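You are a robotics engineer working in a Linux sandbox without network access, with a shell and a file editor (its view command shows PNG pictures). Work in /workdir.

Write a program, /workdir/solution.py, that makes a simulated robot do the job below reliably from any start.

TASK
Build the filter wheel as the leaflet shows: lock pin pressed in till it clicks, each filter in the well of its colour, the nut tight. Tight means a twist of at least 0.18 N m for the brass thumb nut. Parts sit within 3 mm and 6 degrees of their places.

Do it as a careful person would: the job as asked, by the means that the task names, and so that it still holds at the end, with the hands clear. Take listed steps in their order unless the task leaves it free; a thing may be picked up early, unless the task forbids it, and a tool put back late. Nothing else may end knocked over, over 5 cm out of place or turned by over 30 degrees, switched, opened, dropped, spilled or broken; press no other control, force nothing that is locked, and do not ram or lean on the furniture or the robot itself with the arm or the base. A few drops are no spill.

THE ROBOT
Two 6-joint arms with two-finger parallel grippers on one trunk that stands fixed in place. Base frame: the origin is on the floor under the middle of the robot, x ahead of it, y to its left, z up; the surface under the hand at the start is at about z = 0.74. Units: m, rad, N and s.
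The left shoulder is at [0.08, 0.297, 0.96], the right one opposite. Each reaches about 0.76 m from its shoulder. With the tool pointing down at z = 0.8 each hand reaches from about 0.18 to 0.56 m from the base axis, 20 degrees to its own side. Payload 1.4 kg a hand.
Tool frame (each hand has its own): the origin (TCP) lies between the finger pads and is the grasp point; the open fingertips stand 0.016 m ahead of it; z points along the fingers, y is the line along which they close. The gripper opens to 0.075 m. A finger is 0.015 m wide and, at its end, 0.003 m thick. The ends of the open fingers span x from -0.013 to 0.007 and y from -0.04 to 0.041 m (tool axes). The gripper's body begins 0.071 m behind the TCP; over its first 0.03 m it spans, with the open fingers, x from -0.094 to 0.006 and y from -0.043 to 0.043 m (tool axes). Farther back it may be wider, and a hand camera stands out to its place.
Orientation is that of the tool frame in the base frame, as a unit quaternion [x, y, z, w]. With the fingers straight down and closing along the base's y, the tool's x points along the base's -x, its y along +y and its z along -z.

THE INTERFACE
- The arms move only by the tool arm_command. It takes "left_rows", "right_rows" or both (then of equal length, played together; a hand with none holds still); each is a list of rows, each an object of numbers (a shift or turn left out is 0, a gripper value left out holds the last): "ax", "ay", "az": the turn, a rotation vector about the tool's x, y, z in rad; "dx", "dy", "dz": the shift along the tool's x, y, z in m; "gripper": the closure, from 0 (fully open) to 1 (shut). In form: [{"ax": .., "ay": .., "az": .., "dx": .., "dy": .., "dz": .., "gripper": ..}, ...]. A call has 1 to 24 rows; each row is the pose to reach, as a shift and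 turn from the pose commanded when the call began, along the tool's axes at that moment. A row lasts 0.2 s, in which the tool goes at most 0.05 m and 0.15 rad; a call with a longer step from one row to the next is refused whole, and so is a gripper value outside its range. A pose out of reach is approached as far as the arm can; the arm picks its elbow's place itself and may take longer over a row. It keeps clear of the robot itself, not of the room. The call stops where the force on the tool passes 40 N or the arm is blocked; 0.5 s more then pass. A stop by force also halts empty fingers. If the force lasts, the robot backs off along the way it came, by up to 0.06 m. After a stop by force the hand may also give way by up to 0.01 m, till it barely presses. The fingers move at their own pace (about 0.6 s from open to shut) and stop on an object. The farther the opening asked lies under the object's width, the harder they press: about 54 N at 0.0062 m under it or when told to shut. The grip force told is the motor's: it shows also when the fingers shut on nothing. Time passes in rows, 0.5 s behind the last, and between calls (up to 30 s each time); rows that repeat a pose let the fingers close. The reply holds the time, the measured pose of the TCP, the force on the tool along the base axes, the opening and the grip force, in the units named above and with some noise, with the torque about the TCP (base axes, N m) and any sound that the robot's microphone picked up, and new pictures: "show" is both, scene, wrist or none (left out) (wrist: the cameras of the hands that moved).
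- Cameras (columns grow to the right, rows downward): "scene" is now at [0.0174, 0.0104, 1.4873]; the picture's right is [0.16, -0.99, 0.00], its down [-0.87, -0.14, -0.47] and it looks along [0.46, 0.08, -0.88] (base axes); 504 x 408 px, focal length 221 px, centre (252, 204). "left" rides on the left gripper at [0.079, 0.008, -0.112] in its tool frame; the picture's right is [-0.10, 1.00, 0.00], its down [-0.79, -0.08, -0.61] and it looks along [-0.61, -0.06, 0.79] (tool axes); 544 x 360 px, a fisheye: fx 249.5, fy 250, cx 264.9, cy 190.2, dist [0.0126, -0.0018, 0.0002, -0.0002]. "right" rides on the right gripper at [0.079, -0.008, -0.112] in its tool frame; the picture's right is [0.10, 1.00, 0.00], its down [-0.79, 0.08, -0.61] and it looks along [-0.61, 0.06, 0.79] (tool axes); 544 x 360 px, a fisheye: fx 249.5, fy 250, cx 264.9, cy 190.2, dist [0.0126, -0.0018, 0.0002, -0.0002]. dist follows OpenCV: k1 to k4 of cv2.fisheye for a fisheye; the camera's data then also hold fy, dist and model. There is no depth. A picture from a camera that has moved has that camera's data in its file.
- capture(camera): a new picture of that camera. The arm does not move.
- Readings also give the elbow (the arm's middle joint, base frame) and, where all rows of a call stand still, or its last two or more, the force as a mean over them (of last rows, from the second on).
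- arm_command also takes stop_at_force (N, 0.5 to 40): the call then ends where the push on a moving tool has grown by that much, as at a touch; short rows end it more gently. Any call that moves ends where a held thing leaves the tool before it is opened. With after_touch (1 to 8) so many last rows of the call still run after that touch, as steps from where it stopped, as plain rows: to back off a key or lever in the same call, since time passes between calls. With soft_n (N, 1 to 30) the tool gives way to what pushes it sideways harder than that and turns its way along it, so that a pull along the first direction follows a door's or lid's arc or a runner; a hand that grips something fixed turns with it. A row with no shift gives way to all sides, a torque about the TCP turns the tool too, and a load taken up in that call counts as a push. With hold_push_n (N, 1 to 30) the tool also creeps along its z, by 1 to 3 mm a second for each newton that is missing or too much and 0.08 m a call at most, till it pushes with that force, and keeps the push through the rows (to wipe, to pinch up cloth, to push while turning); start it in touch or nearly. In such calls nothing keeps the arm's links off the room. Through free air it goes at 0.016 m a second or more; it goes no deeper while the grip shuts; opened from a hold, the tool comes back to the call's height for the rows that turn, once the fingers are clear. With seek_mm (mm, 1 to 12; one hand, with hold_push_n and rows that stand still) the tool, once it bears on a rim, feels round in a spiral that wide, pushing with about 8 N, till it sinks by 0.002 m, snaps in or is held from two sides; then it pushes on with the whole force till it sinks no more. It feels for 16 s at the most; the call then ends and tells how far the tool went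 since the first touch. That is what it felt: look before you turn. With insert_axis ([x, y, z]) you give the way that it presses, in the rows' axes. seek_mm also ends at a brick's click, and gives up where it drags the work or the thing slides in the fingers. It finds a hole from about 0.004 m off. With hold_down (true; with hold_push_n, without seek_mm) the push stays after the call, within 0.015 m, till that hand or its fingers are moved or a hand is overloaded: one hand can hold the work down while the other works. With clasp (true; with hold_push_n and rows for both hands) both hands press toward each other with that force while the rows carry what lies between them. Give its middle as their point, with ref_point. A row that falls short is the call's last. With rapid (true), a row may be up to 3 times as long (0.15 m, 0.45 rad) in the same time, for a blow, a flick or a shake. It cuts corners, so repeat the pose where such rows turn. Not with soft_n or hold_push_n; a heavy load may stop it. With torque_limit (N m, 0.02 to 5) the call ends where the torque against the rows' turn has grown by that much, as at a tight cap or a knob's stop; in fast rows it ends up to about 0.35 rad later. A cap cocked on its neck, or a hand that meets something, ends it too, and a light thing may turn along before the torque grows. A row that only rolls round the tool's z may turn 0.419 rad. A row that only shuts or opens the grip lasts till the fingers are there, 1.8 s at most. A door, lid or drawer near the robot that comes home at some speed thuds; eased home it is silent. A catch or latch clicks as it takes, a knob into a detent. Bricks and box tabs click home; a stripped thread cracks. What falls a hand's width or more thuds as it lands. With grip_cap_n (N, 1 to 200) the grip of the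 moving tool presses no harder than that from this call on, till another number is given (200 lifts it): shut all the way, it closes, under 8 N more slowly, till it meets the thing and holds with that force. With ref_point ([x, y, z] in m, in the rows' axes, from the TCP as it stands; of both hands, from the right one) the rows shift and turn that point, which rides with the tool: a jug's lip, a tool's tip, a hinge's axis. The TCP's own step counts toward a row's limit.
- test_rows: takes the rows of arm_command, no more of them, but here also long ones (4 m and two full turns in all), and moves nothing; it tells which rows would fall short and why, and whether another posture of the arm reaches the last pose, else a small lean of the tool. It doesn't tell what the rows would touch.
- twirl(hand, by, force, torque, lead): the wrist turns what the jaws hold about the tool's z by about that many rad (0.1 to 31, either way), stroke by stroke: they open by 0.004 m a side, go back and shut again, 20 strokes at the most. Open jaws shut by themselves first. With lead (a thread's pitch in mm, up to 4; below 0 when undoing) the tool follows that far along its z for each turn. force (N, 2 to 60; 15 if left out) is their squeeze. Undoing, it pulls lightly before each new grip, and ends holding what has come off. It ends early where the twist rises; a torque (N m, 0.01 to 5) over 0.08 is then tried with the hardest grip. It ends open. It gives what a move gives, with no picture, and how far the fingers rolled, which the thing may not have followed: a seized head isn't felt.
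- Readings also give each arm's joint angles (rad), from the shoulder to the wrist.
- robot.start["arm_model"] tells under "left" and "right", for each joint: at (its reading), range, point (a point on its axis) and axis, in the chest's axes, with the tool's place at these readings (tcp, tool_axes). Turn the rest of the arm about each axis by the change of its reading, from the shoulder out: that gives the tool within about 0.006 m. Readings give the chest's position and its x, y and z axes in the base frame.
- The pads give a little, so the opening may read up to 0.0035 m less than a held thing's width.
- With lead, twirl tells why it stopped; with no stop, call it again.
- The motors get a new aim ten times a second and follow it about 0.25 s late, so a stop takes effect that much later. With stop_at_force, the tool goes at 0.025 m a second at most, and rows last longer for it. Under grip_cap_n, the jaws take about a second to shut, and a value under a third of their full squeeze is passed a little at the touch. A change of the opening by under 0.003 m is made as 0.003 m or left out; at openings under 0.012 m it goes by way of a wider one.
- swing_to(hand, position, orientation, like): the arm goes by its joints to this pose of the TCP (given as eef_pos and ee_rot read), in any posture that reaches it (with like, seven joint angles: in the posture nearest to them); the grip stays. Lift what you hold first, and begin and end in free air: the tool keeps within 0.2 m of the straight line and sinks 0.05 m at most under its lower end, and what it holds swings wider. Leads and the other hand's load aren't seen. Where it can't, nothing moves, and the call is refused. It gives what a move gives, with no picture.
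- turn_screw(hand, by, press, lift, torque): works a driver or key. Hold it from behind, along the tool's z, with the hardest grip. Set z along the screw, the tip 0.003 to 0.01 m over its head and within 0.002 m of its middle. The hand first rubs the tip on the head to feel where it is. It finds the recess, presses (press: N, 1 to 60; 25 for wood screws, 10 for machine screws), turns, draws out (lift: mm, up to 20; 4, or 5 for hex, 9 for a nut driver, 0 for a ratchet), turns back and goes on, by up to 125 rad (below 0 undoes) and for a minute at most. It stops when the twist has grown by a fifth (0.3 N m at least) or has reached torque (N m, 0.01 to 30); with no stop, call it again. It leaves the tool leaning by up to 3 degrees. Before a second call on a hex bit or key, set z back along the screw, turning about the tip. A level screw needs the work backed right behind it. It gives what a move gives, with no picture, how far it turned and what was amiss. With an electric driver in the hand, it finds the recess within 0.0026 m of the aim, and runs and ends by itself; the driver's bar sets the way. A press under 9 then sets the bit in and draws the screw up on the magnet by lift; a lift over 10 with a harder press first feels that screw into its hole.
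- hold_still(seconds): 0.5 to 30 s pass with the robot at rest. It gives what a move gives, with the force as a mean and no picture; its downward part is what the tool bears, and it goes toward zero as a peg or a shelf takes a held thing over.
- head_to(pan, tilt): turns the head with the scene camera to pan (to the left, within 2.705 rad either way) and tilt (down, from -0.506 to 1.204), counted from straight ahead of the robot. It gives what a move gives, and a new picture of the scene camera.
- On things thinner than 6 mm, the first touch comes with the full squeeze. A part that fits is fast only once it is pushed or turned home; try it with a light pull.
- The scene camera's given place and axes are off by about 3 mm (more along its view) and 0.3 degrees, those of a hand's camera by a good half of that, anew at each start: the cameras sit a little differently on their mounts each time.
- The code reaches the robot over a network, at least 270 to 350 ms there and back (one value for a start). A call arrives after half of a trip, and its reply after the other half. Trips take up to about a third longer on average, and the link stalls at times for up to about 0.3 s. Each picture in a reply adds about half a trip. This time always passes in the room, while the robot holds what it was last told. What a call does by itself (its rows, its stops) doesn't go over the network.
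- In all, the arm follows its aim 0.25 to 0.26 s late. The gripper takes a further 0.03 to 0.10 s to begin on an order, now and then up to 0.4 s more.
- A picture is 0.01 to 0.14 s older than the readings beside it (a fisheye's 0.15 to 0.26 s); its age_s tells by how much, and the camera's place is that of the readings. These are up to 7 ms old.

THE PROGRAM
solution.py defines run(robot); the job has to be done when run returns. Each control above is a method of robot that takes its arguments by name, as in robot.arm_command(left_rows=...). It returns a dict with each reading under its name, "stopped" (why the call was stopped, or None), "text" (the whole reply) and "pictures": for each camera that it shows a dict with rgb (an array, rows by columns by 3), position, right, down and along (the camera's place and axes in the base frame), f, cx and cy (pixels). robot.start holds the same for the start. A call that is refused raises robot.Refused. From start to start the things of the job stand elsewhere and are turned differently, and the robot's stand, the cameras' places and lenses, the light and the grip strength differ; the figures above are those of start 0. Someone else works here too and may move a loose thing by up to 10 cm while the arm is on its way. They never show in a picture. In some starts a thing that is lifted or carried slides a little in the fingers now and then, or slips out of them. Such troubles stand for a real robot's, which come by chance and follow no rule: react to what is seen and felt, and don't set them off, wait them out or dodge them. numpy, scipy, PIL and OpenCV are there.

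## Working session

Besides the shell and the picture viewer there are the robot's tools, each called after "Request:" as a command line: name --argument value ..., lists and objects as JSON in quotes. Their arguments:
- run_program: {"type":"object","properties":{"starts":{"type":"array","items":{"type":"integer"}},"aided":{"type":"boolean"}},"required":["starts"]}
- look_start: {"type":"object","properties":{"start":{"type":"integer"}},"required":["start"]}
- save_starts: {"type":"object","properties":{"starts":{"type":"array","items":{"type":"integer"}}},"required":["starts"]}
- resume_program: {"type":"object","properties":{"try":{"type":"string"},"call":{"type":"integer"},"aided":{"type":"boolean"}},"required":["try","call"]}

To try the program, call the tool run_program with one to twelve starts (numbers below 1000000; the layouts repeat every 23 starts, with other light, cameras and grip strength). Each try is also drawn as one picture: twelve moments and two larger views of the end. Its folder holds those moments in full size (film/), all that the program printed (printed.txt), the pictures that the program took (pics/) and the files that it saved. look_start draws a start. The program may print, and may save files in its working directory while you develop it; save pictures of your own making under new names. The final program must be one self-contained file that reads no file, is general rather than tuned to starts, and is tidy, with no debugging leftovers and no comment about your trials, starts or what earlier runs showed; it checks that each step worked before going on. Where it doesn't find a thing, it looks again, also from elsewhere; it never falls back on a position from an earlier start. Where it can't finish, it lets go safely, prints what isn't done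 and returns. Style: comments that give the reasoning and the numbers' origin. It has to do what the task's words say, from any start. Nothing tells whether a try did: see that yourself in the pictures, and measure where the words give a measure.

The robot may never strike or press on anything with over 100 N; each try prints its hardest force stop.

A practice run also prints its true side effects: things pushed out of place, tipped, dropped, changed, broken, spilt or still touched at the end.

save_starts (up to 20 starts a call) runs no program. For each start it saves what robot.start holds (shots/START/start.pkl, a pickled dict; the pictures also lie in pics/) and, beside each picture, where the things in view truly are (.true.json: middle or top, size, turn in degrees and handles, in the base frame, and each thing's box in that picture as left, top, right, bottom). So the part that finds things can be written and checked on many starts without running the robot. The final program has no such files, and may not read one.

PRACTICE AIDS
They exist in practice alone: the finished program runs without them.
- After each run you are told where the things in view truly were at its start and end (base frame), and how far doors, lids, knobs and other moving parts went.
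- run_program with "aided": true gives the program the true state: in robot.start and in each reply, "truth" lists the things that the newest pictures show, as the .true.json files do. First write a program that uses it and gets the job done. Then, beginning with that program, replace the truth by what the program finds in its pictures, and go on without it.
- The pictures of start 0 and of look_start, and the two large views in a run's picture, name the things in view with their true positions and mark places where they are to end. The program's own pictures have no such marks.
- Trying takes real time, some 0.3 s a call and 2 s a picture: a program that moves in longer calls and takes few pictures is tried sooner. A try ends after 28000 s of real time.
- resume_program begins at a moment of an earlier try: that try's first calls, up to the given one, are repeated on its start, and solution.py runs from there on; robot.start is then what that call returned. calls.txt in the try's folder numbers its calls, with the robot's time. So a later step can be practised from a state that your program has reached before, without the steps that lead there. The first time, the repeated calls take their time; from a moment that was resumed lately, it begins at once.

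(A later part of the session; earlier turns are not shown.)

```bash
cd /workdir; mkdir -p tmp; cat > tools_view.py <<'E'
import cv2,sys,numpy as np
def up(src,dst,box=None,s=3):
    im=cv2.imread(src)
    if box: im=im[box[1]:box[3],box[0]:box[2]]
    cv2.imwrite(dst,cv2.resize(im,None,fx=s,fy=s,interpolation=cv2.INTER_CUBIC))
if __name__=='__main__':
    a=sys.argv
    up(a[1],a[2],list(map(int,a[4:8])) if len(a)>4 else None,float(a[3]))
E
python3 tools_view.py shots/0/pics/000_scene.png tmp/a.png 6 110 60 350 260
python3 tools_view.py shots/0/pics/000_left.png tmp/b.png 3
python3 - <<'E'
import json
for s in range(23):
    T={}
    for c in ['scene','left','right']:
        for t in json.load(open(f'shots/{s}/pics/000_{c}.true.json'))['things']: T[t['name']]=t
    print('---',s)
    for n,t in T.items(): print('  ',n,t['centre'],t['size'],t['yaw'],t['tilt'],t['foot_top_z'], {k:v for k,v in t.items() if k not in('name','centre','size','yaw','tilt','foot_top_z','box')})
E
```

```text
--- 0
   filter viewer lamp [0.46, 0.138, 0.792] [0.204, 0.176, 0.104] -90.0 0 [0.74, 0.844] {}
   opal diffuser [0.389, 0.555, 0.746] [0.036, 0.036, 0.012] -51.0 0 [0.74, 0.752] {}
   brass collar [0.34, 0.252, 0.747] [0.024, 0.024, 0.014] -180.0 0 [0.74, 0.754] {}
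   filter turret [0.523, 0.385, 0.757] [0.176, 0.154, 0.034] 8.0 0 [0.74, 0.774] {}
   red filter cell [0.479, -0.048, 0.748] [0.032, 0.032, 0.016] 124.0 0 [0.74, 0.756] {}
   orange filter cell [0.39, -0.056, 0.748] [0.032, 0.032, 0.016] -25.0 0 [0.74, 0.756] {}
   yellow filter cell [0.419, -0.004, 0.748] [0.032, 0.032, 0.016] 89.0 0 [0.74, 0.756] {}
   green filter cell [0.626, -0.212, 0.748] [0.032, 0.032, 0.016] -44.0 0 [0.74, 0.756] {}
   blue filter cell [0.333, -0.029, 0.748] [0.032, 0.032, 0.016] 163.0 0 [0.74, 0.756] {}
   purple filter cell [0.326, 0.14, 0.748] [0.032, 0.032, 0.016] 173.0 0 [0.74, 0.756] {}
   keeper ring [0.46, -0.148, 0.747] [0.078, 0.078, 0.014] 44.0 0 [0.74, 0.754] {}
   thick washer [0.304, -0.123, 0.745] [0.036, 0.036, 0.01] -109.0 0 [0.74, 0.75] {}
   brass thumb nut [0.703, -0.15, 0.747] [0.028, 0.028, 0.015] 90.0 0 [0.74, 0.755] {}
   lock pin [0.332, 0.202, 0.747] [0.014, 0.014, 0.034] -86.0 90 [0.74, 0.754] {}
   pin holder [0.375, 0.475, 0.75] [0.048, 0.048, 0.02] -90.0 0 [0.74, 0.76] {}
--- 1
   filter viewer lamp [0.438, 0.213, 0.792] [0.204, 0.176, 0.104] -95.0 0 [0.74, 0.844] {}
   opal diffuser [0.27, 0.183, 0.746] [0.036, 0.036, 0.012] -63.0 0 [0.74, 0.752] {}
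   brass collar [0.309, 0.366, 0.747] [0.024, 0.024, 0.014] -36.0 0 [0.74, 0.754] {}
   filter turret [0.483, 0.491, 0.757] [0.176, 0.154, 0.034] 67.0 0 [0.74, 0.774] {}
   red filter cell [0.595, 0.216, 0.748] [0.032, 0.032, 0.016] 74.0 0 [0.74, 0.756] {}
   orange filter cell [0.551, -0.207, 0.748] [0.032, 0.032, 0.016] -45.0 0 [0.74, 0.756] {}
   yellow filter cell [0.451, -0.075, 0.748] [0.032, 0.032, 0.016] 27.0 0 [0.74, 0.756] {}
   green filter cell [0.431, -0.193, 0.748] [0.032, 0.032, 0.016] -157.0 0 [0.74, 0.756] {}
   blue filter cell [0.285, -0.097, 0.748] [0.032, 0.032, 0.016] 112.0 0 [0.74, 0.756] {}
   purple filter cell [0.558, 0.018, 0.748] [0.032, 0.032, 0.016] -178.0 0 [0.74, 0.756] {}
   keeper ring [0.363, 0.014, 0.747] [0.078, 0.078, 0.014] -66.0 0 [0.74, 0.754] {}
   thick washer [0.264, -0.02, 0.745] [0.036, 0.036, 0.01] -53.0 0 [0.74, 0.75] {}
   brass thumb nut [0.352, -0.115, 0.747] [0.028, 0.028, 0.015] 110.0 0 [0.74, 0.755] {}
   lock pin [0.287, 0.434, 0.747] [0.014, 0.014, 0.034] 34.0 90 [0.74, 0.754] {}
   pin holder [0.325, 0.525, 0.75] [0.048, 0.048, 0.02] -90.0 0 [0.74, 0.76] {}
--- 2
   filter viewer lamp [0.469, 0.117, 0.792] [0.204, 0.176, 0.104] 169.0 0 [0.74, 0.844] {}
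   opal diffuser [0.354, 0.337, 0.746] [0.036, 0.036, 0.012] 56.0 0 [0.74, 0.752] {}
   brass collar [0.464, 0.552, 0.747] [0.024, 0.024, 0.014] -87.0 0 [0.74, 0.754] {}
   filter turret [0.53, 0.427, 0.757] [0.176, 0.154, 0.034] 15.0 0 [0.74, 0.774] {}
   red filter cell [0.415, -0.052, 0.748] [0.032, 0.032, 0.016] -152.0 0 [0.74, 0.756] {}
   orange filter cell [0.476, -0.035, 0.748] [0.032, 0.032, 0.016] -92.0 0 [0.74, 0.756] {}
   yellow filter cell [0.568, -0.081, 0.748] [0.032, 0.032, 0.016] -156.0 0 [0.74, 0.756] {}
   green filter cell [0.387, -0.133, 0.748] [0.032, 0.032, 0.016] 177.0 0 [0.74, 0.756] {}
   blue filter cell [0.461, -0.112, 0.748] [0.032, 0.032, 0.016] 121.0 0 [0.74, 0.756] {}
   purple filter cell [0.676, -0.091, 0.748] [0.032, 0.032, 0.016] -174.0 0 [0.74, 0.756] {}
   keeper ring [0.521, -0.343, 0.747] [0.078, 0.078, 0.014] 155.0 0 [0.74, 0.754] {}
   thick washer [0.353, -0.21, 0.745] [0.036, 0.036, 0.01] 20.0 0 [0.74, 0.75] {}
   brass thumb nut [0.48, -0.251, 0.747] [0.028, 0.028, 0.015] 30.0 0 [0.74, 0.755] {}
   lock pin [0.339, 0.266, 0.747] [0.014, 0.014, 0.034] -160.0 90 [0.74, 0.754] {}
   pin holder [0.375, 0.475, 0.75] [0.048, 0.048, 0.02] -90.0 0 [0.74, 0.76] {}
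--- 3
   filter viewer lamp [0.529, 0.069, 0.792] [0.204, 0.176, 0.104] -84.0 0 [0.74, 0.844] {}
   opal diffuser [0.463, 0.498, 0.746] [0.036, 0.036, 0.012] -121.0 0 [0.74, 0.752] {}
   brass collar [0.421, 0.294, 0.747] [0.024, 0.024, 0.014] 22.0 0 [0.74, 0.754] {}
   filter turret [0.581, 0.322, 0.757] [0.176, 0.154, 0.034] 103.0 0 [0.74, 0.774] {}
   red filter cell [0.41, -0.203, 0.748] [0.032, 0.032, 0.016] -71.0 0 [0.74, 0.756] {}
   orange filter cell [0.567, -0.267, 0.748] [0.032, 0.032, 0.016] 70.0 0 [0.74, 0.756] {}
   yellow filter cell [0.396, -0.015, 0.748] [0.032, 0.032, 0.016] 12.0 0 [0.74, 0.756] {}
   green filter cell [0.467, -0.371, 0.748] [0.032, 0.032, 0.016] -11.0 0 [0.74, 0.756] {}
   blue filter cell [0.682, -0.007, 0.748] [0.032, 0.032, 0.016] 61.0 0 [0.74, 0.756] {}
   purple filter cell [0.533, -0.177, 0.748] [0.032, 0.032, 0.016] 178.0 0 [0.74, 0.756] {}
   keeper ring [0.448, -0.105, 0.747] [0.078, 0.078, 0.014] -89.0 0 [0.74, 0.754] {}
   thick washer [0.757, -0.159, 0.745] [0.036, 0.036, 0.01] -62.0 0 [0.74, 0.75] {}
   brass thumb nut [0.675, -0.098, 0.747] [0.028, 0.028, 0.015] -96.0 0 [0.74, 0.755] {}
   lock pin [0.384, 0.157, 0.747] [0.014, 0.014, 0.034] -121.0 90 [0.74, 0.754] {}
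--- 4
   filter viewer lamp [0.532, 0.04, 0.792] [0.204, 0.176, 0.104] -91.0 0 [0.74, 0.844] {}
   opal diffuser [0.377, 0.229, 0.746] [0.036, 0.036, 0.012] -50.0 0 [0.74, 0.752] {}
   brass collar [0.358, 0.317, 0.747] [0.024, 0.024, 0.014] -96.0 0 [0.74, 0.754] {}
   filter turret [0.563, 0.279, 0.757] [0.176, 0.154, 0.034] 19.0 0 [0.74, 0.774] {}
   red filter cell [0.506, -0.192, 0.748] [0.032, 0.032, 0.016] 148.0 0 [0.74, 0.756] {}
   orange filter cell [0.476, -0.13, 0.748] [0.032, 0.032, 0.016] -72.0 0 [0.74, 0.756] {}
   yellow filter cell [0.659, -0.214, 0.748] [0.032, 0.032, 0.016] -167.0 0 [0.74, 0.756] {}
   green filter cell [0.582, -0.399, 0.748] [0.032, 0.032, 0.016] 143.0 0 [0.74, 0.756] {}
   blue filter cell [0.394, 0.048, 0.748] [0.032, 0.032, 0.016] 108.0 0 [0.74, 0.756] {}
   purple filter cell [0.603, -0.098, 0.748] [0.032, 0.032, 0.016] 89.0 0 [0.74, 0.756] {}
   keeper ring [0.382, -0.146, 0.747] [0.078, 0.078, 0.014] 127.0 0 [0.74, 0.754] {}
   thick washer [0.697, -0.315, 0.745] [0.036, 0.036, 0.01] 81.0 0 [0.74, 0.75] {}
   brass thumb nut [0.579, -0.254, 0.747] [0.028, 0.028, 0.015] -66.0 0 [0.74, 0.755] {}
   lock pin [0.403, 0.447, 0.747] [0.014, 0.014, 0.034] 4.0 90 [0.74, 0.754] {}
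   pin holder [0.425, 0.375, 0.75] [0.048, 0.048, 0.02] -90.0 0 [0.74, 0.76] {}
--- 5
   filter viewer lamp [0.443, 0.115, 0.792] [0.204, 0.176, 0.104] -178.0 0 [0.74, 0.844] {}
   opal diffuser [0.339, 0.282, 0.746] [0.036, 0.036, 0.012] -82.0 0 [0.74, 0.752] {}
   brass collar [0.407, 0.318, 0.747] [0.024, 0.024, 0.014] -17.0 0 [0.74, 0.754] {}
   filter turret [0.531, 0.324, 0.757] [0.176, 0.154, 0.034] -3.0 0 [0.74, 0.774] {}
   red filter cell [0.388, -0.031, 0.748] [0.032, 0.032, 0.016] -87.0 0 [0.74, 0.756] {}
   orange filter cell [0.587, 0.045, 0.748] [0.032, 0.032, 0.016] 63.0 0 [0.74, 0.756] {}
   yellow filter cell [0.4, -0.092, 0.748] [0.032, 0.032, 0.016] 171.0 0 [0.74, 0.756] {}
   green filter cell [0.372, -0.366, 0.748] [0.032, 0.032, 0.016] 54.0 0 [0.74, 0.756] {}
   blue filter cell [0.596, -0.108, 0.748] [0.032, 0.032, 0.016] 32.0 0 [0.74, 0.756] {}
   purple filter cell [0.449, -0.034, 0.748] [0.032, 0.032, 0.016] 108.0 0 [0.74, 0.756] {}
   keeper ring [0.505, -0.322, 0.747] [0.078, 0.078, 0.014] -157.0 0 [0.74, 0.754] {}
   thick washer [0.626, -0.237, 0.745] [0.036, 0.036, 0.01] 112.0 0 [0.74, 0.75] {}
   brass thumb nut [0.44, -0.215, 0.747] [0.028, 0.028, 0.015] -27.0 0 [0.74, 0.755] {}
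   lock pin [0.364, 0.481, 0.747] [0.014, 0.014, 0.034] 163.0 90 [0.74, 0.754] {}
   pin holder [0.375, 0.425, 0.75] [0.048, 0.048, 0.02] -90.0 0 [0.74, 0.76] {}
--- 6
   filter viewer lamp [0.522, 0.1, 0.792] [0.204, 0.176, 0.104] -95.0 0 [0.74, 0.844] {}
   opal diffuser [0.379, -0.007, 0.746] [0.036, 0.036, 0.012] -31.0 0 [0.74, 0.752] {}
   brass collar [0.495, 0.544, 0.747] [0.024, 0.024, 0.014] -48.0 0 [0.74, 0.754] {}
   filter turret [0.595, 0.324, 0.757] [0.176, 0.154, 0.034] -6.0 0 [0.74, 0.774] {}
   red filter cell [0.523, -0.219, 0.748] [0.032, 0.032, 0.016] -164.0 0 [0.74, 0.756] {}
   orange filter cell [0.409, -0.19, 0.748] [0.032, 0.032, 0.016] 180.0 0 [0.74, 0.756] {}
   yellow filter cell [0.54, -0.125, 0.748] [0.032, 0.032, 0.016] 150.0 0 [0.74, 0.756] {}
   green filter cell [0.515, -0.07, 0.748] [0.032, 0.032, 0.016] 175.0 0 [0.74, 0.756] {}
   blue filter cell [0.558, -0.302, 0.748] [0.032, 0.032, 0.016] -69.0 0 [0.74, 0.756] {}
   purple filter cell [0.401, -0.246, 0.748] [0.032, 0.032, 0.016] -41.0 0 [0.74, 0.756] {}
   keeper ring [0.37, -0.099, 0.747] [0.078, 0.078, 0.014] 72.0 0 [0.74, 0.754] {}
   thick washer [0.665, -0.203, 0.745] [0.036, 0.036, 0.01] -104.0 0 [0.74, 0.75] {}
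   brass thumb nut [0.596, -0.148, 0.747] [0.028, 0.028, 0.015] 160.0 0 [0.74, 0.755] {}
   lock pin [0.408, 0.324, 0.747] [0.014, 0.014, 0.034] 136.0 90 [0.74, 0.754] {}
   pin holder [0.425, 0.425, 0.75] [0.048, 0.048, 0.02] -90.0 0 [0.74, 0.76] {}
--- 7
   filter viewer lamp [0.4, 0.24, 0.792] [0.204, 0.176, 0.104] 179.0 0 [0.74, 0.844] {}
   opal diffuser [0.487, 0.377, 0.746] [0.036, 0.036, 0.012] -113.0 0 [0.74, 0.752] {}
   brass collar [0.352, 0.368, 0.747] [0.024, 0.024, 0.014] -18.0 0 [0.74, 0.754] {}
   filter turret [0.544, 0.54, 0.757] [0.176, 0.154, 0.034] -171.0 0 [0.74, 0.774] {}
   red filter cell [0.432, 0.098, 0.748] [0.032, 0.032, 0.016] 48.0 0 [0.74, 0.756] {}
   orange filter cell [0.594, 0.138, 0.748] [0.032, 0.032, 0.016] 59.0 0 [0.74, 0.756] {}
   yellow filter cell [0.478, -0.132, 0.748] [0.032, 0.032, 0.016] -26.0 0 [0.74, 0.756] {}
   green filter cell [0.377, -0.109, 0.748] [0.032, 0.032, 0.016] 111.0 0 [0.74, 0.756] {}
   blue filter cell [0.496, 0.104, 0.748] [0.032, 0.032, 0.016] 180.0 0 [0.74, 0.756] {}
   purple filter cell [0.55, 0.226, 0.748] [0.032, 0.032, 0.016] 83.0 0 [0.74, 0.756] {}
   keeper ring [0.385, -0.012, 0.747] [0.078, 0.078, 0.014] -110.0 0 [0.74, 0.754] {}
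   thick washer [0.48, -0.031, 0.745] [0.036, 0.036, 0.01] -83.0 0 [0.74, 0.75] {}
   brass thumb nut [0.53, -0.186, 0.747] [0.028, 0.028, 0.015] -107.0 0 [0.74, 0.755] {}
   lock pin [0.299, 0.403, 0.747] [0.014, 0.014, 0.034] -120.0 90 [0.739, 0.755] {}
   pin holder [0.375, 0.525, 0.75] [0.048, 0.048, 0.02] -90.0 0 [0.74, 0.76] {}
--- 8
   filter viewer lamp [0.46, 0.138, 0.792] [0.204, 0.176, 0.104] -90.0 0 [0.74, 0.844] {}
   opal diffuser [0.341, 0.343, 0.746] [0.036, 0.036, 0.012] -18.0 0 [0.74, 0.752] {}
   brass collar [0.47, 0.597, 0.747] [0.024, 0.024, 0.014] -165.0 0 [0.74, 0.754] {}
   filter turret [0.535, 0.382, 0.757] [0.176, 0.154, 0.034] 169.0 0 [0.74, 0.774] {}
   red filter cell [0.407, -0.032, 0.748] [0.032, 0.032, 0.016] -29.0 0 [0.74, 0.756] {}
   orange filter cell [0.546, -0.15, 0.748] [0.032, 0.032, 0.016] 140.0 0 [0.74, 0.756] {}
   yellow filter cell [0.346, -0.004, 0.748] [0.032, 0.032, 0.016] 49.0 0 [0.74, 0.756] {}
   green filter cell [0.416, -0.29, 0.748] [0.032, 0.032, 0.016] 85.0 0 [0.74, 0.756] {}
   blue filter cell [0.595, 0.138, 0.748] [0.032, 0.032, 0.016] 5.0 0 [0.74, 0.756] {}
   purple filter cell [0.509, -0.089, 0.748] [0.032, 0.032, 0.016] -120.0 0 [0.74, 0.756] {}
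   keeper ring [0.392, -0.212, 0.747] [0.078, 0.078, 0.014] 168.0 0 [0.74, 0.754] {}
   thick washer [0.617, 0.047, 0.745] [0.036, 0.036, 0.01] -62.0 0 [0.74, 0.75] {}
   brass thumb nut [0.602, -0.012, 0.747] [0.028, 0.028, 0.015] -30.0 0 [0.74, 0.755] {}
   lock pin [0.363, 0.427, 0.747] [0.014, 0.014, 0.034] -130.0 80 [0.736, 0.758] {}
   pin holder [0.365, 0.467, 0.75] [0.048, 0.048, 0.02] -61.0 0 [0.74, 0.76] {}
--- 9
   filter viewer lamp [0.417, 0.133, 0.792] [0.204, 0.176, 0.104] 153.0 0 [0.74, 0.844] {}
   opal diffuser [0.296, 0.386, 0.746] [0.036, 0.036, 0.012] 54.0 0 [0.74, 0.752] {}
   brass collar [0.402, 0.557, 0.747] [0.024, 0.024, 0.014] -92.0 0 [0.74, 0.754] {}
   filter turret [0.49, 0.398, 0.757] [0.176, 0.154, 0.034] 8.0 0 [0.74, 0.774] {}
   red filter cell [0.383, -0.209, 0.748] [0.032, 0.032, 0.016] -104.0 0 [0.74, 0.756] {}
   orange filter cell [0.399, -0.303, 0.748] [0.032, 0.032, 0.016] 140.0 0 [0.74, 0.756] {}
   yellow filter cell [0.41, -0.081, 0.748] [0.032, 0.032, 0.016] 1.0 0 [0.74, 0.756] {}
   green filter cell [0.325, -0.332, 0.748] [0.032, 0.032, 0.016] 49.0 0 [0.74, 0.756] {}
   blue filter cell [0.534, -0.172, 0.748] [0.032, 0.032, 0.016] -180.0 0 [0.74, 0.756] {}
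   purple filter cell [0.542, -0.092, 0.748] [0.032, 0.032, 0.016] 65.0 0 [0.74, 0.756] {}
   keeper ring [0.325, -0.05, 0.747] [0.078, 0.078, 0.014] -90.0 0 [0.74, 0.754] {}
   thick washer [0.474, -0.131, 0.745] [0.036, 0.036, 0.01] 90.0 0 [0.74, 0.75] {}
   brass thumb nut [0.483, -0.047, 0.747] [0.028, 0.028, 0.015] 74.0 0 [0.74, 0.755] {}
   lock pin [0.297, 0.584, 0.747] [0.014, 0.014, 0.034] -158.0 90 [0.74, 0.754] {}
   pin holder [0.325, 0.475, 0.75] [0.048, 0.048, 0.02] -90.0 0 [0.74, 0.76] {}
--- 10
   filter viewer lamp [0.522, 0.041, 0.792] [0.204, 0.176, 0.104] -91.0 0 [0.74, 0.844] {}
   opal diffuser [0.378, 0.137, 0.746] [0.036, 0.036, 0.012] 154.0 0 [0.74, 0.752] {}
   brass collar [0.38, 0.269, 0.747] [0.024, 0.024, 0.014] 44.0 0 [0.74, 0.754] {}
   filter turret [0.581, 0.297, 0.757] [0.176, 0.154, 0.034] 166.0 0 [0.74, 0.774] {}
   red filter cell [0.612, -0.343, 0.748] [0.032, 0.032, 0.016] -131.0 0 [0.74, 0.756] {}
   orange filter cell [0.456, -0.202, 0.748] [0.032, 0.032, 0.016] -120.0 0 [0.74, 0.756] {}
   yellow filter cell [0.524, -0.331, 0.748] [0.032, 0.032, 0.016] 110.0 0 [0.74, 0.756] {}
   green filter cell [0.512, -0.12, 0.748] [0.032, 0.032, 0.016] 19.0 0 [0.74, 0.756] {}
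   blue filter cell [0.637, -0.192, 0.748] [0.032, 0.032, 0.016] -4.0 0 [0.74, 0.756] {}
   purple filter cell [0.394, -0.087, 0.748] [0.032, 0.032, 0.016] -33.0 0 [0.74, 0.756] {}
   keeper ring [0.703, -0.307, 0.747] [0.078, 0.078, 0.014] -160.0 0 [0.74, 0.754] {}
   thick washer [0.543, -0.196, 0.745] [0.036, 0.036, 0.01] -38.0 0 [0.74, 0.75] {}
   brass thumb nut [0.453, -0.147, 0.747] [0.028, 0.028, 0.015] 70.0 0 [0.74, 0.755] {}
   lock pin [0.553, 0.426, 0.747] [0.014, 0.014, 0.034] -55.0 90 [0.74, 0.754] {}
   pin holder [0.425, 0.375, 0.75] [0.048, 0.048, 0.02] -90.0 0 [0.74, 0.76] {}
--- 11
   filter viewer lamp [0.523, -0.009, 0.792] [0.204, 0.176, 0.104] 109.0 0 [0.74, 0.844] {}
   opal diffuser [0.358, 0.245, 0.746] [0.036, 0.036, 0.012] -78.0 0 [0.74, 0.752] {}
   brass collar [0.337, 0.059, 0.747] [0.024, 0.024, 0.014] 37.0 0 [0.74, 0.754] {}
   filter turret [0.509, 0.239, 0.757] [0.176, 0.154, 0.034] 25.0 0 [0.74, 0.774] {}
   red filter cell [0.551, -0.25, 0.748] [0.032, 0.032, 0.016] -138.0 0 [0.74, 0.756] {}
   orange filter cell [0.48, -0.227, 0.748] [0.032, 0.032, 0.016] 149.0 0 [0.74, 0.756] {}
   yellow filter cell [0.348, -0.389, 0.748] [0.032, 0.032, 0.016] -10.0 0 [0.74, 0.756] {}
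   green filter cell [0.424, -0.334, 0.748] [0.032, 0.032, 0.016] 126.0 0 [0.74, 0.756] {}
< truncated 63 characters > 88.0 0 [0.74, 0.756] {}
   purple filter cell [0.553, -0.313, 0.748] [0.032, 0.032, 0.016] -18.0 0 [0.74, 0.756] {}
   keeper ring [0.346, -0.235, 0.747] [0.078, 0.078, 0.014] -79.0 0 [0.74, 0.754] {}
   thick washer [0.391, -0.447, 0.745] [0.036, 0.036, 0.01] -162.0 0 [0.74, 0.75] {}
   brass thumb nut [0.622, -0.297, 0.747] [0.028, 0.028, 0.015] -15.0 0 [0.74, 0.755] {}
   lock pin [0.313, 0.303, 0.747] [0.014, 0.014, 0.034] 43.0 90 [0.74, 0.754] {}
   pin holder [0.375, 0.325, 0.75] [0.048, 0.048, 0.02] -90.0 0 [0.74, 0.76] {}
--- 12
   filter viewer lamp [0.539, 0.179, 0.792] [0.204, 0.176, 0.104] -7.0 0 [0.74, 0.844] {}
   opal diffuser [0.39, 0.37, 0.746] [0.036, 0.036, 0.012] 72.0 0 [0.74, 0.752] {}
   brass collar [0.463, 0.566, 0.747] [0.024, 0.024, 0.014] -101.0 0 [0.74, 0.754] {}
   filter turret [0.68, 0.463, 0.757] [0.176, 0.154, 0.034] -11.0 0 [0.74, 0.774] {}
   red filter cell [0.478, -0.189, 0.748] [0.032, 0.032, 0.016] 57.0 0 [0.74, 0.756] {}
   orange filter cell [0.625, -0.116, 0.748] [0.032, 0.032, 0.016] 157.0 0 [0.74, 0.756] {}
   yellow filter cell [0.482, -0.3, 0.748] [0.032, 0.032, 0.016] 25.0 0 [0.74, 0.756] {}
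   green filter cell [0.419, -0.1, 0.748] [0.032, 0.032, 0.016] 37.0 0 [0.74, 0.756] {}
   blue filter cell [0.557, -0.022, 0.748] [0.032, 0.032, 0.016] 43.0 0 [0.74, 0.756] {}
   purple filter cell [0.674, -0.293, 0.748] [0.032, 0.032, 0.016] 39.0 0 [0.74, 0.756] {}
   keeper ring [0.436, 0.006, 0.747] [0.078, 0.078, 0.014] 103.0 0 [0.74, 0.754] {}
   thick washer [0.42, -0.173, 0.745] [0.036, 0.036, 0.01] -4.0 0 [0.74, 0.75] {}
   brass thumb nut [0.539, -0.189, 0.747] [0.028, 0.028, 0.015] -78.0 0 [0.74, 0.755] {}
   lock pin [0.39, 0.234, 0.747] [0.014, 0.014, 0.034] 66.0 90 [0.74, 0.754] {}
   pin holder [0.425, 0.475, 0.75] [0.048, 0.048, 0.02] -90.0 0 [0.74, 0.76] {}
--- 13
   filter viewer lamp [0.433, 0.238, 0.792] [0.204, 0.176, 0.104] 178.0 0 [0.74, 0.844] {}
   opal diffuser [0.552, 0.382, 0.746] [0.036, 0.036, 0.012] -94.0 0 [0.74, 0.752] {}
   brass collar [0.396, 0.371, 0.747] [0.024, 0.024, 0.014] 0.0 0 [0.74, 0.754] {}
   filter turret [0.622, 0.509, 0.757] [0.176, 0.154, 0.034] -180.0 0 [0.74, 0.774] {}
   red filter cell [0.4, -0.045, 0.748] [0.032, 0.032, 0.016] -134.0 0 [0.74, 0.756] {}
   orange filter cell [0.506, -0.183, 0.748] [0.032, 0.032, 0.016] -3.0 0 [0.74, 0.756] {}
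   yellow filter cell [0.364, -0.191, 0.748] [0.032, 0.032, 0.016] 178.0 0 [0.74, 0.756] {}
   green filter cell [0.538, -0.078, 0.748] [0.032, 0.032, 0.016] 138.0 0 [0.74, 0.756] {}
   blue filter cell [0.326, 0.086, 0.748] [0.032, 0.032, 0.016] 26.0 0 [0.74, 0.756] {}
   purple filter cell [0.715, -0.12, 0.748] [0.032, 0.032, 0.016] -114.0 0 [0.74, 0.756] {}
   keeper ring [0.424, 0.067, 0.747] [0.078, 0.078, 0.014] 101.0 0 [0.74, 0.754] {}
   thick washer [0.598, 0.148, 0.745] [0.036, 0.036, 0.01] -89.0 0 [0.74, 0.75] {}
   brass thumb nut [0.359, -0.119, 0.747] [0.028, 0.028, 0.015] 160.0 0 [0.74, 0.755] {}
   lock pin [0.355, 0.615, 0.747] [0.014, 0.014, 0.034] 112.0 90 [0.74, 0.754] {}
   pin holder [0.375, 0.525, 0.75] [0.048, 0.048, 0.02] -90.0 0 [0.74, 0.76] {}
--- 14
   filter viewer lamp [0.51, -0.012, 0.792] [0.204, 0.176, 0.104] -90.0 0 [0.74, 0.844] {}
   opal diffuser [0.438, 0.138, 0.746] [0.036, 0.036, 0.012] 25.0 0 [0.74, 0.752] {}
   brass collar [0.52, 0.453, 0.747] [0.024, 0.024, 0.014] 11.0 0 [0.74, 0.754] {}
   filter turret [0.582, 0.254, 0.757] [0.176, 0.154, 0.034] 69.0 0 [0.74, 0.774] {}
   red filter cell [0.581, -0.202, 0.748] [0.032, 0.032, 0.016] 17.0 0 [0.74, 0.756] {}
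   orange filter cell [0.638, -0.063, 0.748] [0.032, 0.032, 0.016] 95.0 0 [0.74, 0.756] {}
   yellow filter cell [0.522, -0.241, 0.748] [0.032, 0.032, 0.016] 42.0 0 [0.74, 0.756] {}
   green filter cell [0.607, -0.34, 0.748] [0.032, 0.032, 0.016] -158.0 0 [0.74, 0.756] {}
   blue filter cell [0.671, -0.001, 0.748] [0.032, 0.032, 0.016] -174.0 0 [0.74, 0.756] {}
   purple filter cell [0.38, -0.087, 0.748] [0.032, 0.032, 0.016] -174.0 0 [0.74, 0.756] {}
   keeper ring [0.416, -0.232, 0.747] [0.078, 0.078, 0.014] -94.0 0 [0.74, 0.754] {}
   thick washer [0.382, -0.324, 0.745] [0.036, 0.036, 0.01] 46.0 0 [0.74, 0.75] {}
   brass thumb nut [0.548, -0.316, 0.747] [0.028, 0.028, 0.015] 57.0 0 [0.74, 0.755] {}
   lock pin [0.446, 0.434, 0.747] [0.014, 0.014, 0.034] -130.0 90 [0.74, 0.754] {}
   pin holder [0.425, 0.325, 0.75] [0.048, 0.048, 0.02] -90.0 0 [0.74, 0.76] {}
--- 15
   filter viewer lamp [0.535, 0.016, 0.792] [0.204, 0.176, 0.104] -107.0 0 [0.74, 0.844] {}
   opal diffuser [0.383, 0.02, 0.746] [0.036, 0.036, 0.012] 169.0 0 [0.74, 0.752] {}
   brass collar [0.503, 0.188, 0.747] [0.024, 0.024, 0.014] 154.0 0 [0.74, 0.754] {}
   filter turret [0.614, 0.355, 0.757] [0.176, 0.154, 0.034] 6.0 0 [0.74, 0.774] {}
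   red filter cell [0.574, -0.225, 0.748] [0.032, 0.032, 0.016] 44.0 0 [0.74, 0.756] {}
   orange filter cell [0.74, -0.255, 0.748] [0.032, 0.032, 0.016] 146.0 0 [0.74, 0.756] {}
   yellow filter cell [0.471, -0.152, 0.748] [0.032, 0.032, 0.016] -106.0 0 [0.74, 0.756] {}
   green filter cell [0.371, -0.411, 0.748] [0.032, 0.032, 0.016] 172.0 0 [0.74, 0.756] {}
   blue filter cell [0.683, -0.285, 0.748] [0.032, 0.032, 0.016] -2.0 0 [0.74, 0.756] {}
   purple filter cell [0.556, -0.167, 0.748] [0.032, 0.032, 0.016] -81.0 0 [0.74, 0.756] {}
   keeper ring [0.463, -0.422, 0.747] [0.078, 0.078, 0.014] -90.0 0 [0.74, 0.754] {}
   thick washer [0.578, -0.329, 0.745] [0.036, 0.036, 0.01] -147.0 0 [0.74, 0.75] {}
   brass thumb nut [0.446, -0.212, 0.747] [0.028, 0.028, 0.015] -90.0 0 [0.74, 0.755] {}
   lock pin [0.424, 0.235, 0.747] [0.014, 0.014, 0.034] -145.0 90 [0.74, 0.754] {}
   pin holder [0.425, 0.325, 0.75] [0.048, 0.048, 0.02] -90.0 0 [0.74, 0.76] {}
--- 16
   filter viewer lamp [0.476, 0.111, 0.792] [0.204, 0.176, 0.104] -93.0 0 [0.74, 0.844] {}
   opal diffuser [0.419, 0.295, 0.746] [0.036, 0.036, 0.012] 36.0 0 [0.74, 0.752] {}
   brass collar [0.482, 0.498, 0.747] [0.024, 0.024, 0.014] -3.0 0 [0.74, 0.754] {}
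   filter turret [0.566, 0.359, 0.757] [0.176, 0.154, 0.034] 9.0 0 [0.74, 0.774] {}
   red filter cell [0.534, -0.203, 0.748] [0.032, 0.032, 0.016] -149.0 0 [0.74, 0.756] {}
   orange filter cell [0.636, 0.166, 0.748] [0.032, 0.032, 0.016] 155.0 0 [0.74, 0.756] {}
   yellow filter cell [0.641, -0.267, 0.748] [0.032, 0.032, 0.016] 6.0 0 [0.74, 0.756] {}
   green filter cell [0.395, -0.394, 0.748] [0.032, 0.032, 0.016] -116.0 0 [0.74, 0.756] {}
   blue filter cell [0.48, -0.045, 0.748] [0.032, 0.032, 0.016] 169.0 0 [0.74, 0.756] {}
   purple filter cell [0.456, -0.257, 0.748] [0.032, 0.032, 0.016] -53.0 0 [0.74, 0.756] {}
   keeper ring [0.427, -0.141, 0.747] [0.078, 0.078, 0.014] 127.0 0 [0.74, 0.754] {}
   thick washer [0.612, -0.044, 0.745] [0.036, 0.036, 0.01] -17.0 0 [0.74, 0.75] {}
   brass thumb nut [0.4, -0.264, 0.747] [0.028, 0.028, 0.015] -88.0 0 [0.74, 0.755] {}
   lock pin [0.45, 0.552, 0.747] [0.014, 0.014, 0.034] 111.0 90 [0.74, 0.754] {}
   pin holder [0.425, 0.425, 0.75] [0.048, 0.048, 0.02] -90.0 0 [0.74, 0.76] {}
--- 17
   filter viewer lamp [0.46, 0.138, 0.792] [0.204, 0.176, 0.104] -90.0 0 [0.74, 0.844] {}
   opal diffuser [0.325, 0.168, 0.746] [0.036, 0.036, 0.012] 162.0 0 [0.74, 0.752] {}
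   brass collar [0.462, 0.348, 0.747] [0.024, 0.024, 0.014] -28.0 0 [0.74, 0.754] {}
   filter turret [0.638, 0.486, 0.757] [0.176, 0.154, 0.034] 53.0 0 [0.74, 0.774] {}
   red filter cell [0.558, -0.025, 0.748] [0.032, 0.032, 0.016] 165.0 0 [0.74, 0.756] {}
   orange filter cell [0.63, 0.023, 0.748] [0.032, 0.032, 0.016] 98.0 0 [0.74, 0.756] {}
   yellow filter cell [0.391, -0.168, 0.748] [0.032, 0.032, 0.016] -90.0 0 [0.74, 0.756] {}
   green filter cell [0.607, 0.132, 0.748] [0.032, 0.032, 0.016] 99.0 0 [0.74, 0.756] {}
   blue filter cell [0.619, -0.115, 0.748] [0.032, 0.032, 0.016] -50.0 0 [0.74, 0.756] {}
   purple filter cell [0.332, 0.052, 0.748] [0.032, 0.032, 0.016] 34.0 0 [0.74, 0.756] {}
   keeper ring [0.42, -0.089, 0.747] [0.078, 0.078, 0.014] -15.0 0 [0.74, 0.754] {}
   thick washer [0.477, -0.304, 0.745] [0.036, 0.036, 0.01] 168.0 0 [0.74, 0.75] {}
   brass thumb nut [0.441, -0.21, 0.747] [0.028, 0.028, 0.015] 101.0 0 [0.74, 0.755] {}
   lock pin [0.41, 0.276, 0.747] [0.014, 0.014, 0.034] -155.0 90 [0.74, 0.754] {}
   pin holder [0.375, 0.475, 0.75] [0.048, 0.048, 0.02] -90.0 0 [0.74, 0.76] {}
--- 18
   filter viewer lamp [0.458, 0.172, 0.792] [0.204, 0.176, 0.104] 92.0 0 [0.74, 0.844] {}
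   opal diffuser [0.325, 0.168, 0.746] [0.036, 0.036, 0.012] 156.0 0 [0.74, 0.752] {}
   brass collar [0.323, 0.453, 0.747] [0.024, 0.024, 0.014] 87.0 0 [0.74, 0.754] {}
   filter turret [0.513, 0.457, 0.757] [0.176, 0.154, 0.034] 3.0 0 [0.74, 0.774] {}
   red filter cell [0.384, -0.189, 0.748] [0.032, 0.032, 0.016] -59.0 0 [0.74, 0.756] {}
   orange filter cell [0.324, -0.218, 0.748] [0.032, 0.032, 0.016] -66.0 0 [0.74, 0.756] {}
   yellow filter cell [0.522, -0.238, 0.748] [0.032, 0.032, 0.016] -15.0 0 [0.74, 0.756] {}
   green filter cell [0.434, -0.251, 0.748] [0.032, 0.032, 0.016] 159.0 0 [0.74, 0.756] {}
   blue filter cell [0.369, 0.029, 0.748] [0.032, 0.032, 0.016] 178.0 0 [0.74, 0.756] {}
   purple filter cell [0.592, -0.089, 0.748] [0.032, 0.032, 0.016] -160.0 0 [0.74, 0.756] {}
   keeper ring [0.433, -0.052, 0.747] [0.078, 0.078, 0.014] -3.0 0 [0.74, 0.754] {}
   thick washer [0.605, 0.244, 0.745] [0.036, 0.036, 0.01] -37.0 0 [0.74, 0.75] {}
   brass thumb nut [0.572, -0.155, 0.747] [0.028, 0.028, 0.015] -65.0 0 [0.74, 0.755] {}
   lock pin [0.497, 0.334, 0.747] [0.014, 0.014, 0.034] 7.0 90 [0.74, 0.754] {}
   pin holder [0.375, 0.525, 0.75] [0.048, 0.048, 0.02] -90.0 0 [0.74, 0.76] {}
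--- 19
   filter viewer lamp [0.505, 0.154, 0.792] [0.204, 0.176, 0.104] -89.0 0 [0.74, 0.844] {}
   opal diffuser [0.339, 0.282, 0.746] [0.036, 0.036, 0.012] 162.0 0 [0.74, 0.752] {}
   brass collar [0.385, 0.345, 0.747] [0.024, 0.024, 0.014] 146.0 0 [0.74, 0.754] {}
   filter turret [0.541, 0.389, 0.757] [0.176, 0.154, 0.034] -69.0 0 [0.74, 0.774] {}
   red filter cell [0.558, -0.039, 0.748] [0.032, 0.032, 0.016] -50.0 0 [0.74, 0.756] {}
   orange filter cell [0.428, -0.257, 0.748] [0.032, 0.032, 0.016] -152.0 0 [0.74, 0.756] {}
   yellow filter cell [0.501, -0.133, 0.748] [0.032, 0.032, 0.016] 119.0 0 [0.74, 0.756] {}
   green filter cell [0.337, 0.124, 0.748] [0.032, 0.032, 0.016] 13.0 0 [0.74, 0.756] {}
   blue filter cell [0.359, -0.241, 0.748] [0.032, 0.032, 0.016] 128.0 0 [0.74, 0.756] {}
   purple filter cell [0.349, -0.133, 0.748] [0.032, 0.032, 0.016] -28.0 0 [0.74, 0.756] {}
   keeper ring [0.445, -0.028, 0.747] [0.078, 0.078, 0.014] -140.0 0 [0.74, 0.754] {}
   thick washer [0.503, -0.194, 0.745] [0.036, 0.036, 0.01] -177.0 0 [0.74, 0.75] {}
   brass thumb nut [0.335, 0.0, 0.747] [0.028, 0.028, 0.015] 30.0 0 [0.74, 0.755] {}
   lock pin [0.365, 0.418, 0.747] [0.014, 0.014, 0.034] -12.0 90 [0.74, 0.754] {}
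   pin holder [0.375, 0.475, 0.75] [0.048, 0.048, 0.02] -90.0 0 [0.74, 0.76] {}
--- 20
   filter viewer lamp [0.483, 0.118, 0.792] [0.204, 0.176, 0.104] -89.0 0 [0.74, 0.844] {}
   opal diffuser [0.387, 0.366, 0.746] [0.036, 0.036, 0.012] -90.0 0 [0.74, 0.752] {}
   brass collar [0.423, 0.312, 0.747] [0.024, 0.024, 0.014] -40.0 0 [0.74, 0.754] {}
   filter turret [0.549, 0.417, 0.757] [0.176, 0.154, 0.034] 81.0 0 [0.74, 0.774] {}
   red filter cell [0.549, -0.097, 0.748] [0.032, 0.032, 0.016] -12.0 0 [0.74, 0.756] {}
   orange filter cell [0.615, 0.148, 0.748] [0.032, 0.032, 0.016] -70.0 0 [0.74, 0.756] {}
   yellow filter cell [0.484, -0.214, 0.748] [0.032, 0.032, 0.016] -150.0 0 [0.74, 0.756] {}
   green filter cell [0.55, -0.165, 0.748] [0.032, 0.032, 0.016] -154.0 0 [0.74, 0.756] {}
   blue filter cell [0.426, -0.293, 0.748] [0.032, 0.032, 0.016] -115.0 0 [0.74, 0.756] {}
   purple filter cell [0.458, -0.106, 0.748] [0.032, 0.032, 0.016] 104.0 0 [0.74, 0.756] {}
   keeper ring [0.377, -0.055, 0.747] [0.078, 0.078, 0.014] 101.0 0 [0.74, 0.754] {}
   thick washer [0.388, -0.203, 0.745] [0.036, 0.036, 0.01] -132.0 0 [0.74, 0.75] {}
   brass thumb nut [0.339, 0.044, 0.747] [0.028, 0.028, 0.015] 57.0 0 [0.74, 0.755] {}
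   lock pin [0.554, 0.265, 0.747] [0.014, 0.014, 0.034] -26.0 90 [0.74, 0.754] {}
   pin holder [0.375, 0.475, 0.75] [0.048, 0.048, 0.02] -90.0 0 [0.74, 0.76] {}
--- 21
   filter viewer lamp [0.48, 0.141, 0.792] [0.204, 0.176, 0.104] 176.0 0 [0.74, 0.844] {}
   opal diffuser [0.527, 0.559, 0.746] [0.036, 0.036, 0.012] 43.0 0 [0.74, 0.752] {}
   brass collar [0.397, 0.301, 0.747] [0.024, 0.024, 0.014] -78.0 0 [0.74, 0.754] {}
   filter turret [0.556, 0.372, 0.757] [0.176, 0.154, 0.034] 20.0 0 [0.74, 0.774] {}
   red filter cell [0.424, -0.119, 0.748] [0.032, 0.032, 0.016] -103.0 0 [0.74, 0.756] {}
   orange filter cell [0.73, -0.16, 0.748] [0.032, 0.032, 0.016] 14.0 0 [0.74, 0.756] {}
   yellow filter cell [0.642, -0.009, 0.748] [0.032, 0.032, 0.016] -73.0 0 [0.74, 0.756] {}
   green filter cell [0.648, -0.1, 0.748] [0.032, 0.032, 0.016] 9.0 0 [0.74, 0.756] {}
   blue filter cell [0.381, -0.187, 0.748] [0.032, 0.032, 0.016] -34.0 0 [0.74, 0.756] {}
   purple filter cell [0.572, -0.042, 0.748] [0.032, 0.032, 0.016] -160.0 0 [0.74, 0.756] {}
   keeper ring [0.451, -0.026, 0.747] [0.078, 0.078, 0.014] 11.0 0 [0.74, 0.754] {}
   thick washer [0.576, -0.286, 0.745] [0.036, 0.036, 0.01] 143.0 0 [0.74, 0.75] {}
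   brass thumb nut [0.517, -0.178, 0.747] [0.028, 0.028, 0.015] 126.0 0 [0.74, 0.755] {}
   lock pin [0.398, 0.39, 0.747] [0.014, 0.014, 0.034] 166.0 90 [0.74, 0.754] {}
   pin holder [0.425, 0.475, 0.75] [0.048, 0.048, 0.02] -90.0 0 [0.74, 0.76] {}
--- 22
   filter viewer lamp [0.459, 0.075, 0.792] [0.204, 0.176, 0.104] 152.0 0 [0.74, 0.844] {}
   opal diffuser [0.285, 0.299, 0.746] [0.036, 0.036, 0.012] 70.0 0 [0.74, 0.752] {}
   brass collar [0.463, 0.558, 0.747] [0.024, 0.024, 0.014] -38.0 0 [0.74, 0.754] {}
   filter turret [0.448, 0.355, 0.757] [0.176, 0.154, 0.034] 13.0 0 [0.74, 0.774] {}
   red filter cell [0.338, -0.241, 0.748] [0.032, 0.032, 0.016] -79.0 0 [0.74, 0.756] {}
   orange filter cell [0.388, -0.339, 0.748] [0.032, 0.032, 0.016] -53.0 0 [0.74, 0.756] {}
   yellow filter cell [0.442, -0.124, 0.748] [0.032, 0.032, 0.016] -69.0 0 [0.74, 0.756] {}
   green filter cell [0.278, -0.217, 0.748] [0.032, 0.032, 0.016] -113.0 0 [0.74, 0.756] {}
   blue filter cell [0.525, -0.118, 0.748] [0.032, 0.032, 0.016] -1.0 0 [0.74, 0.756] {}
   purple filter cell [0.486, -0.194, 0.748] [0.032, 0.032, 0.016] 50.0 0 [0.74, 0.756] {}
   keeper ring [0.325, -0.106, 0.747] [0.078, 0.078, 0.014] -89.0 0 [0.74, 0.754] {}
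   thick washer [0.277, 0.196, 0.745] [0.036, 0.036, 0.01] -160.0 0 [0.74, 0.75] {}
   brass thumb nut [0.676, -0.03, 0.747] [0.028, 0.028, 0.015] 139.0 0 [0.74, 0.755] {}
   lock pin [0.257, 0.355, 0.747] [0.014, 0.014, 0.034] -150.0 90 [0.74, 0.754] {}
```

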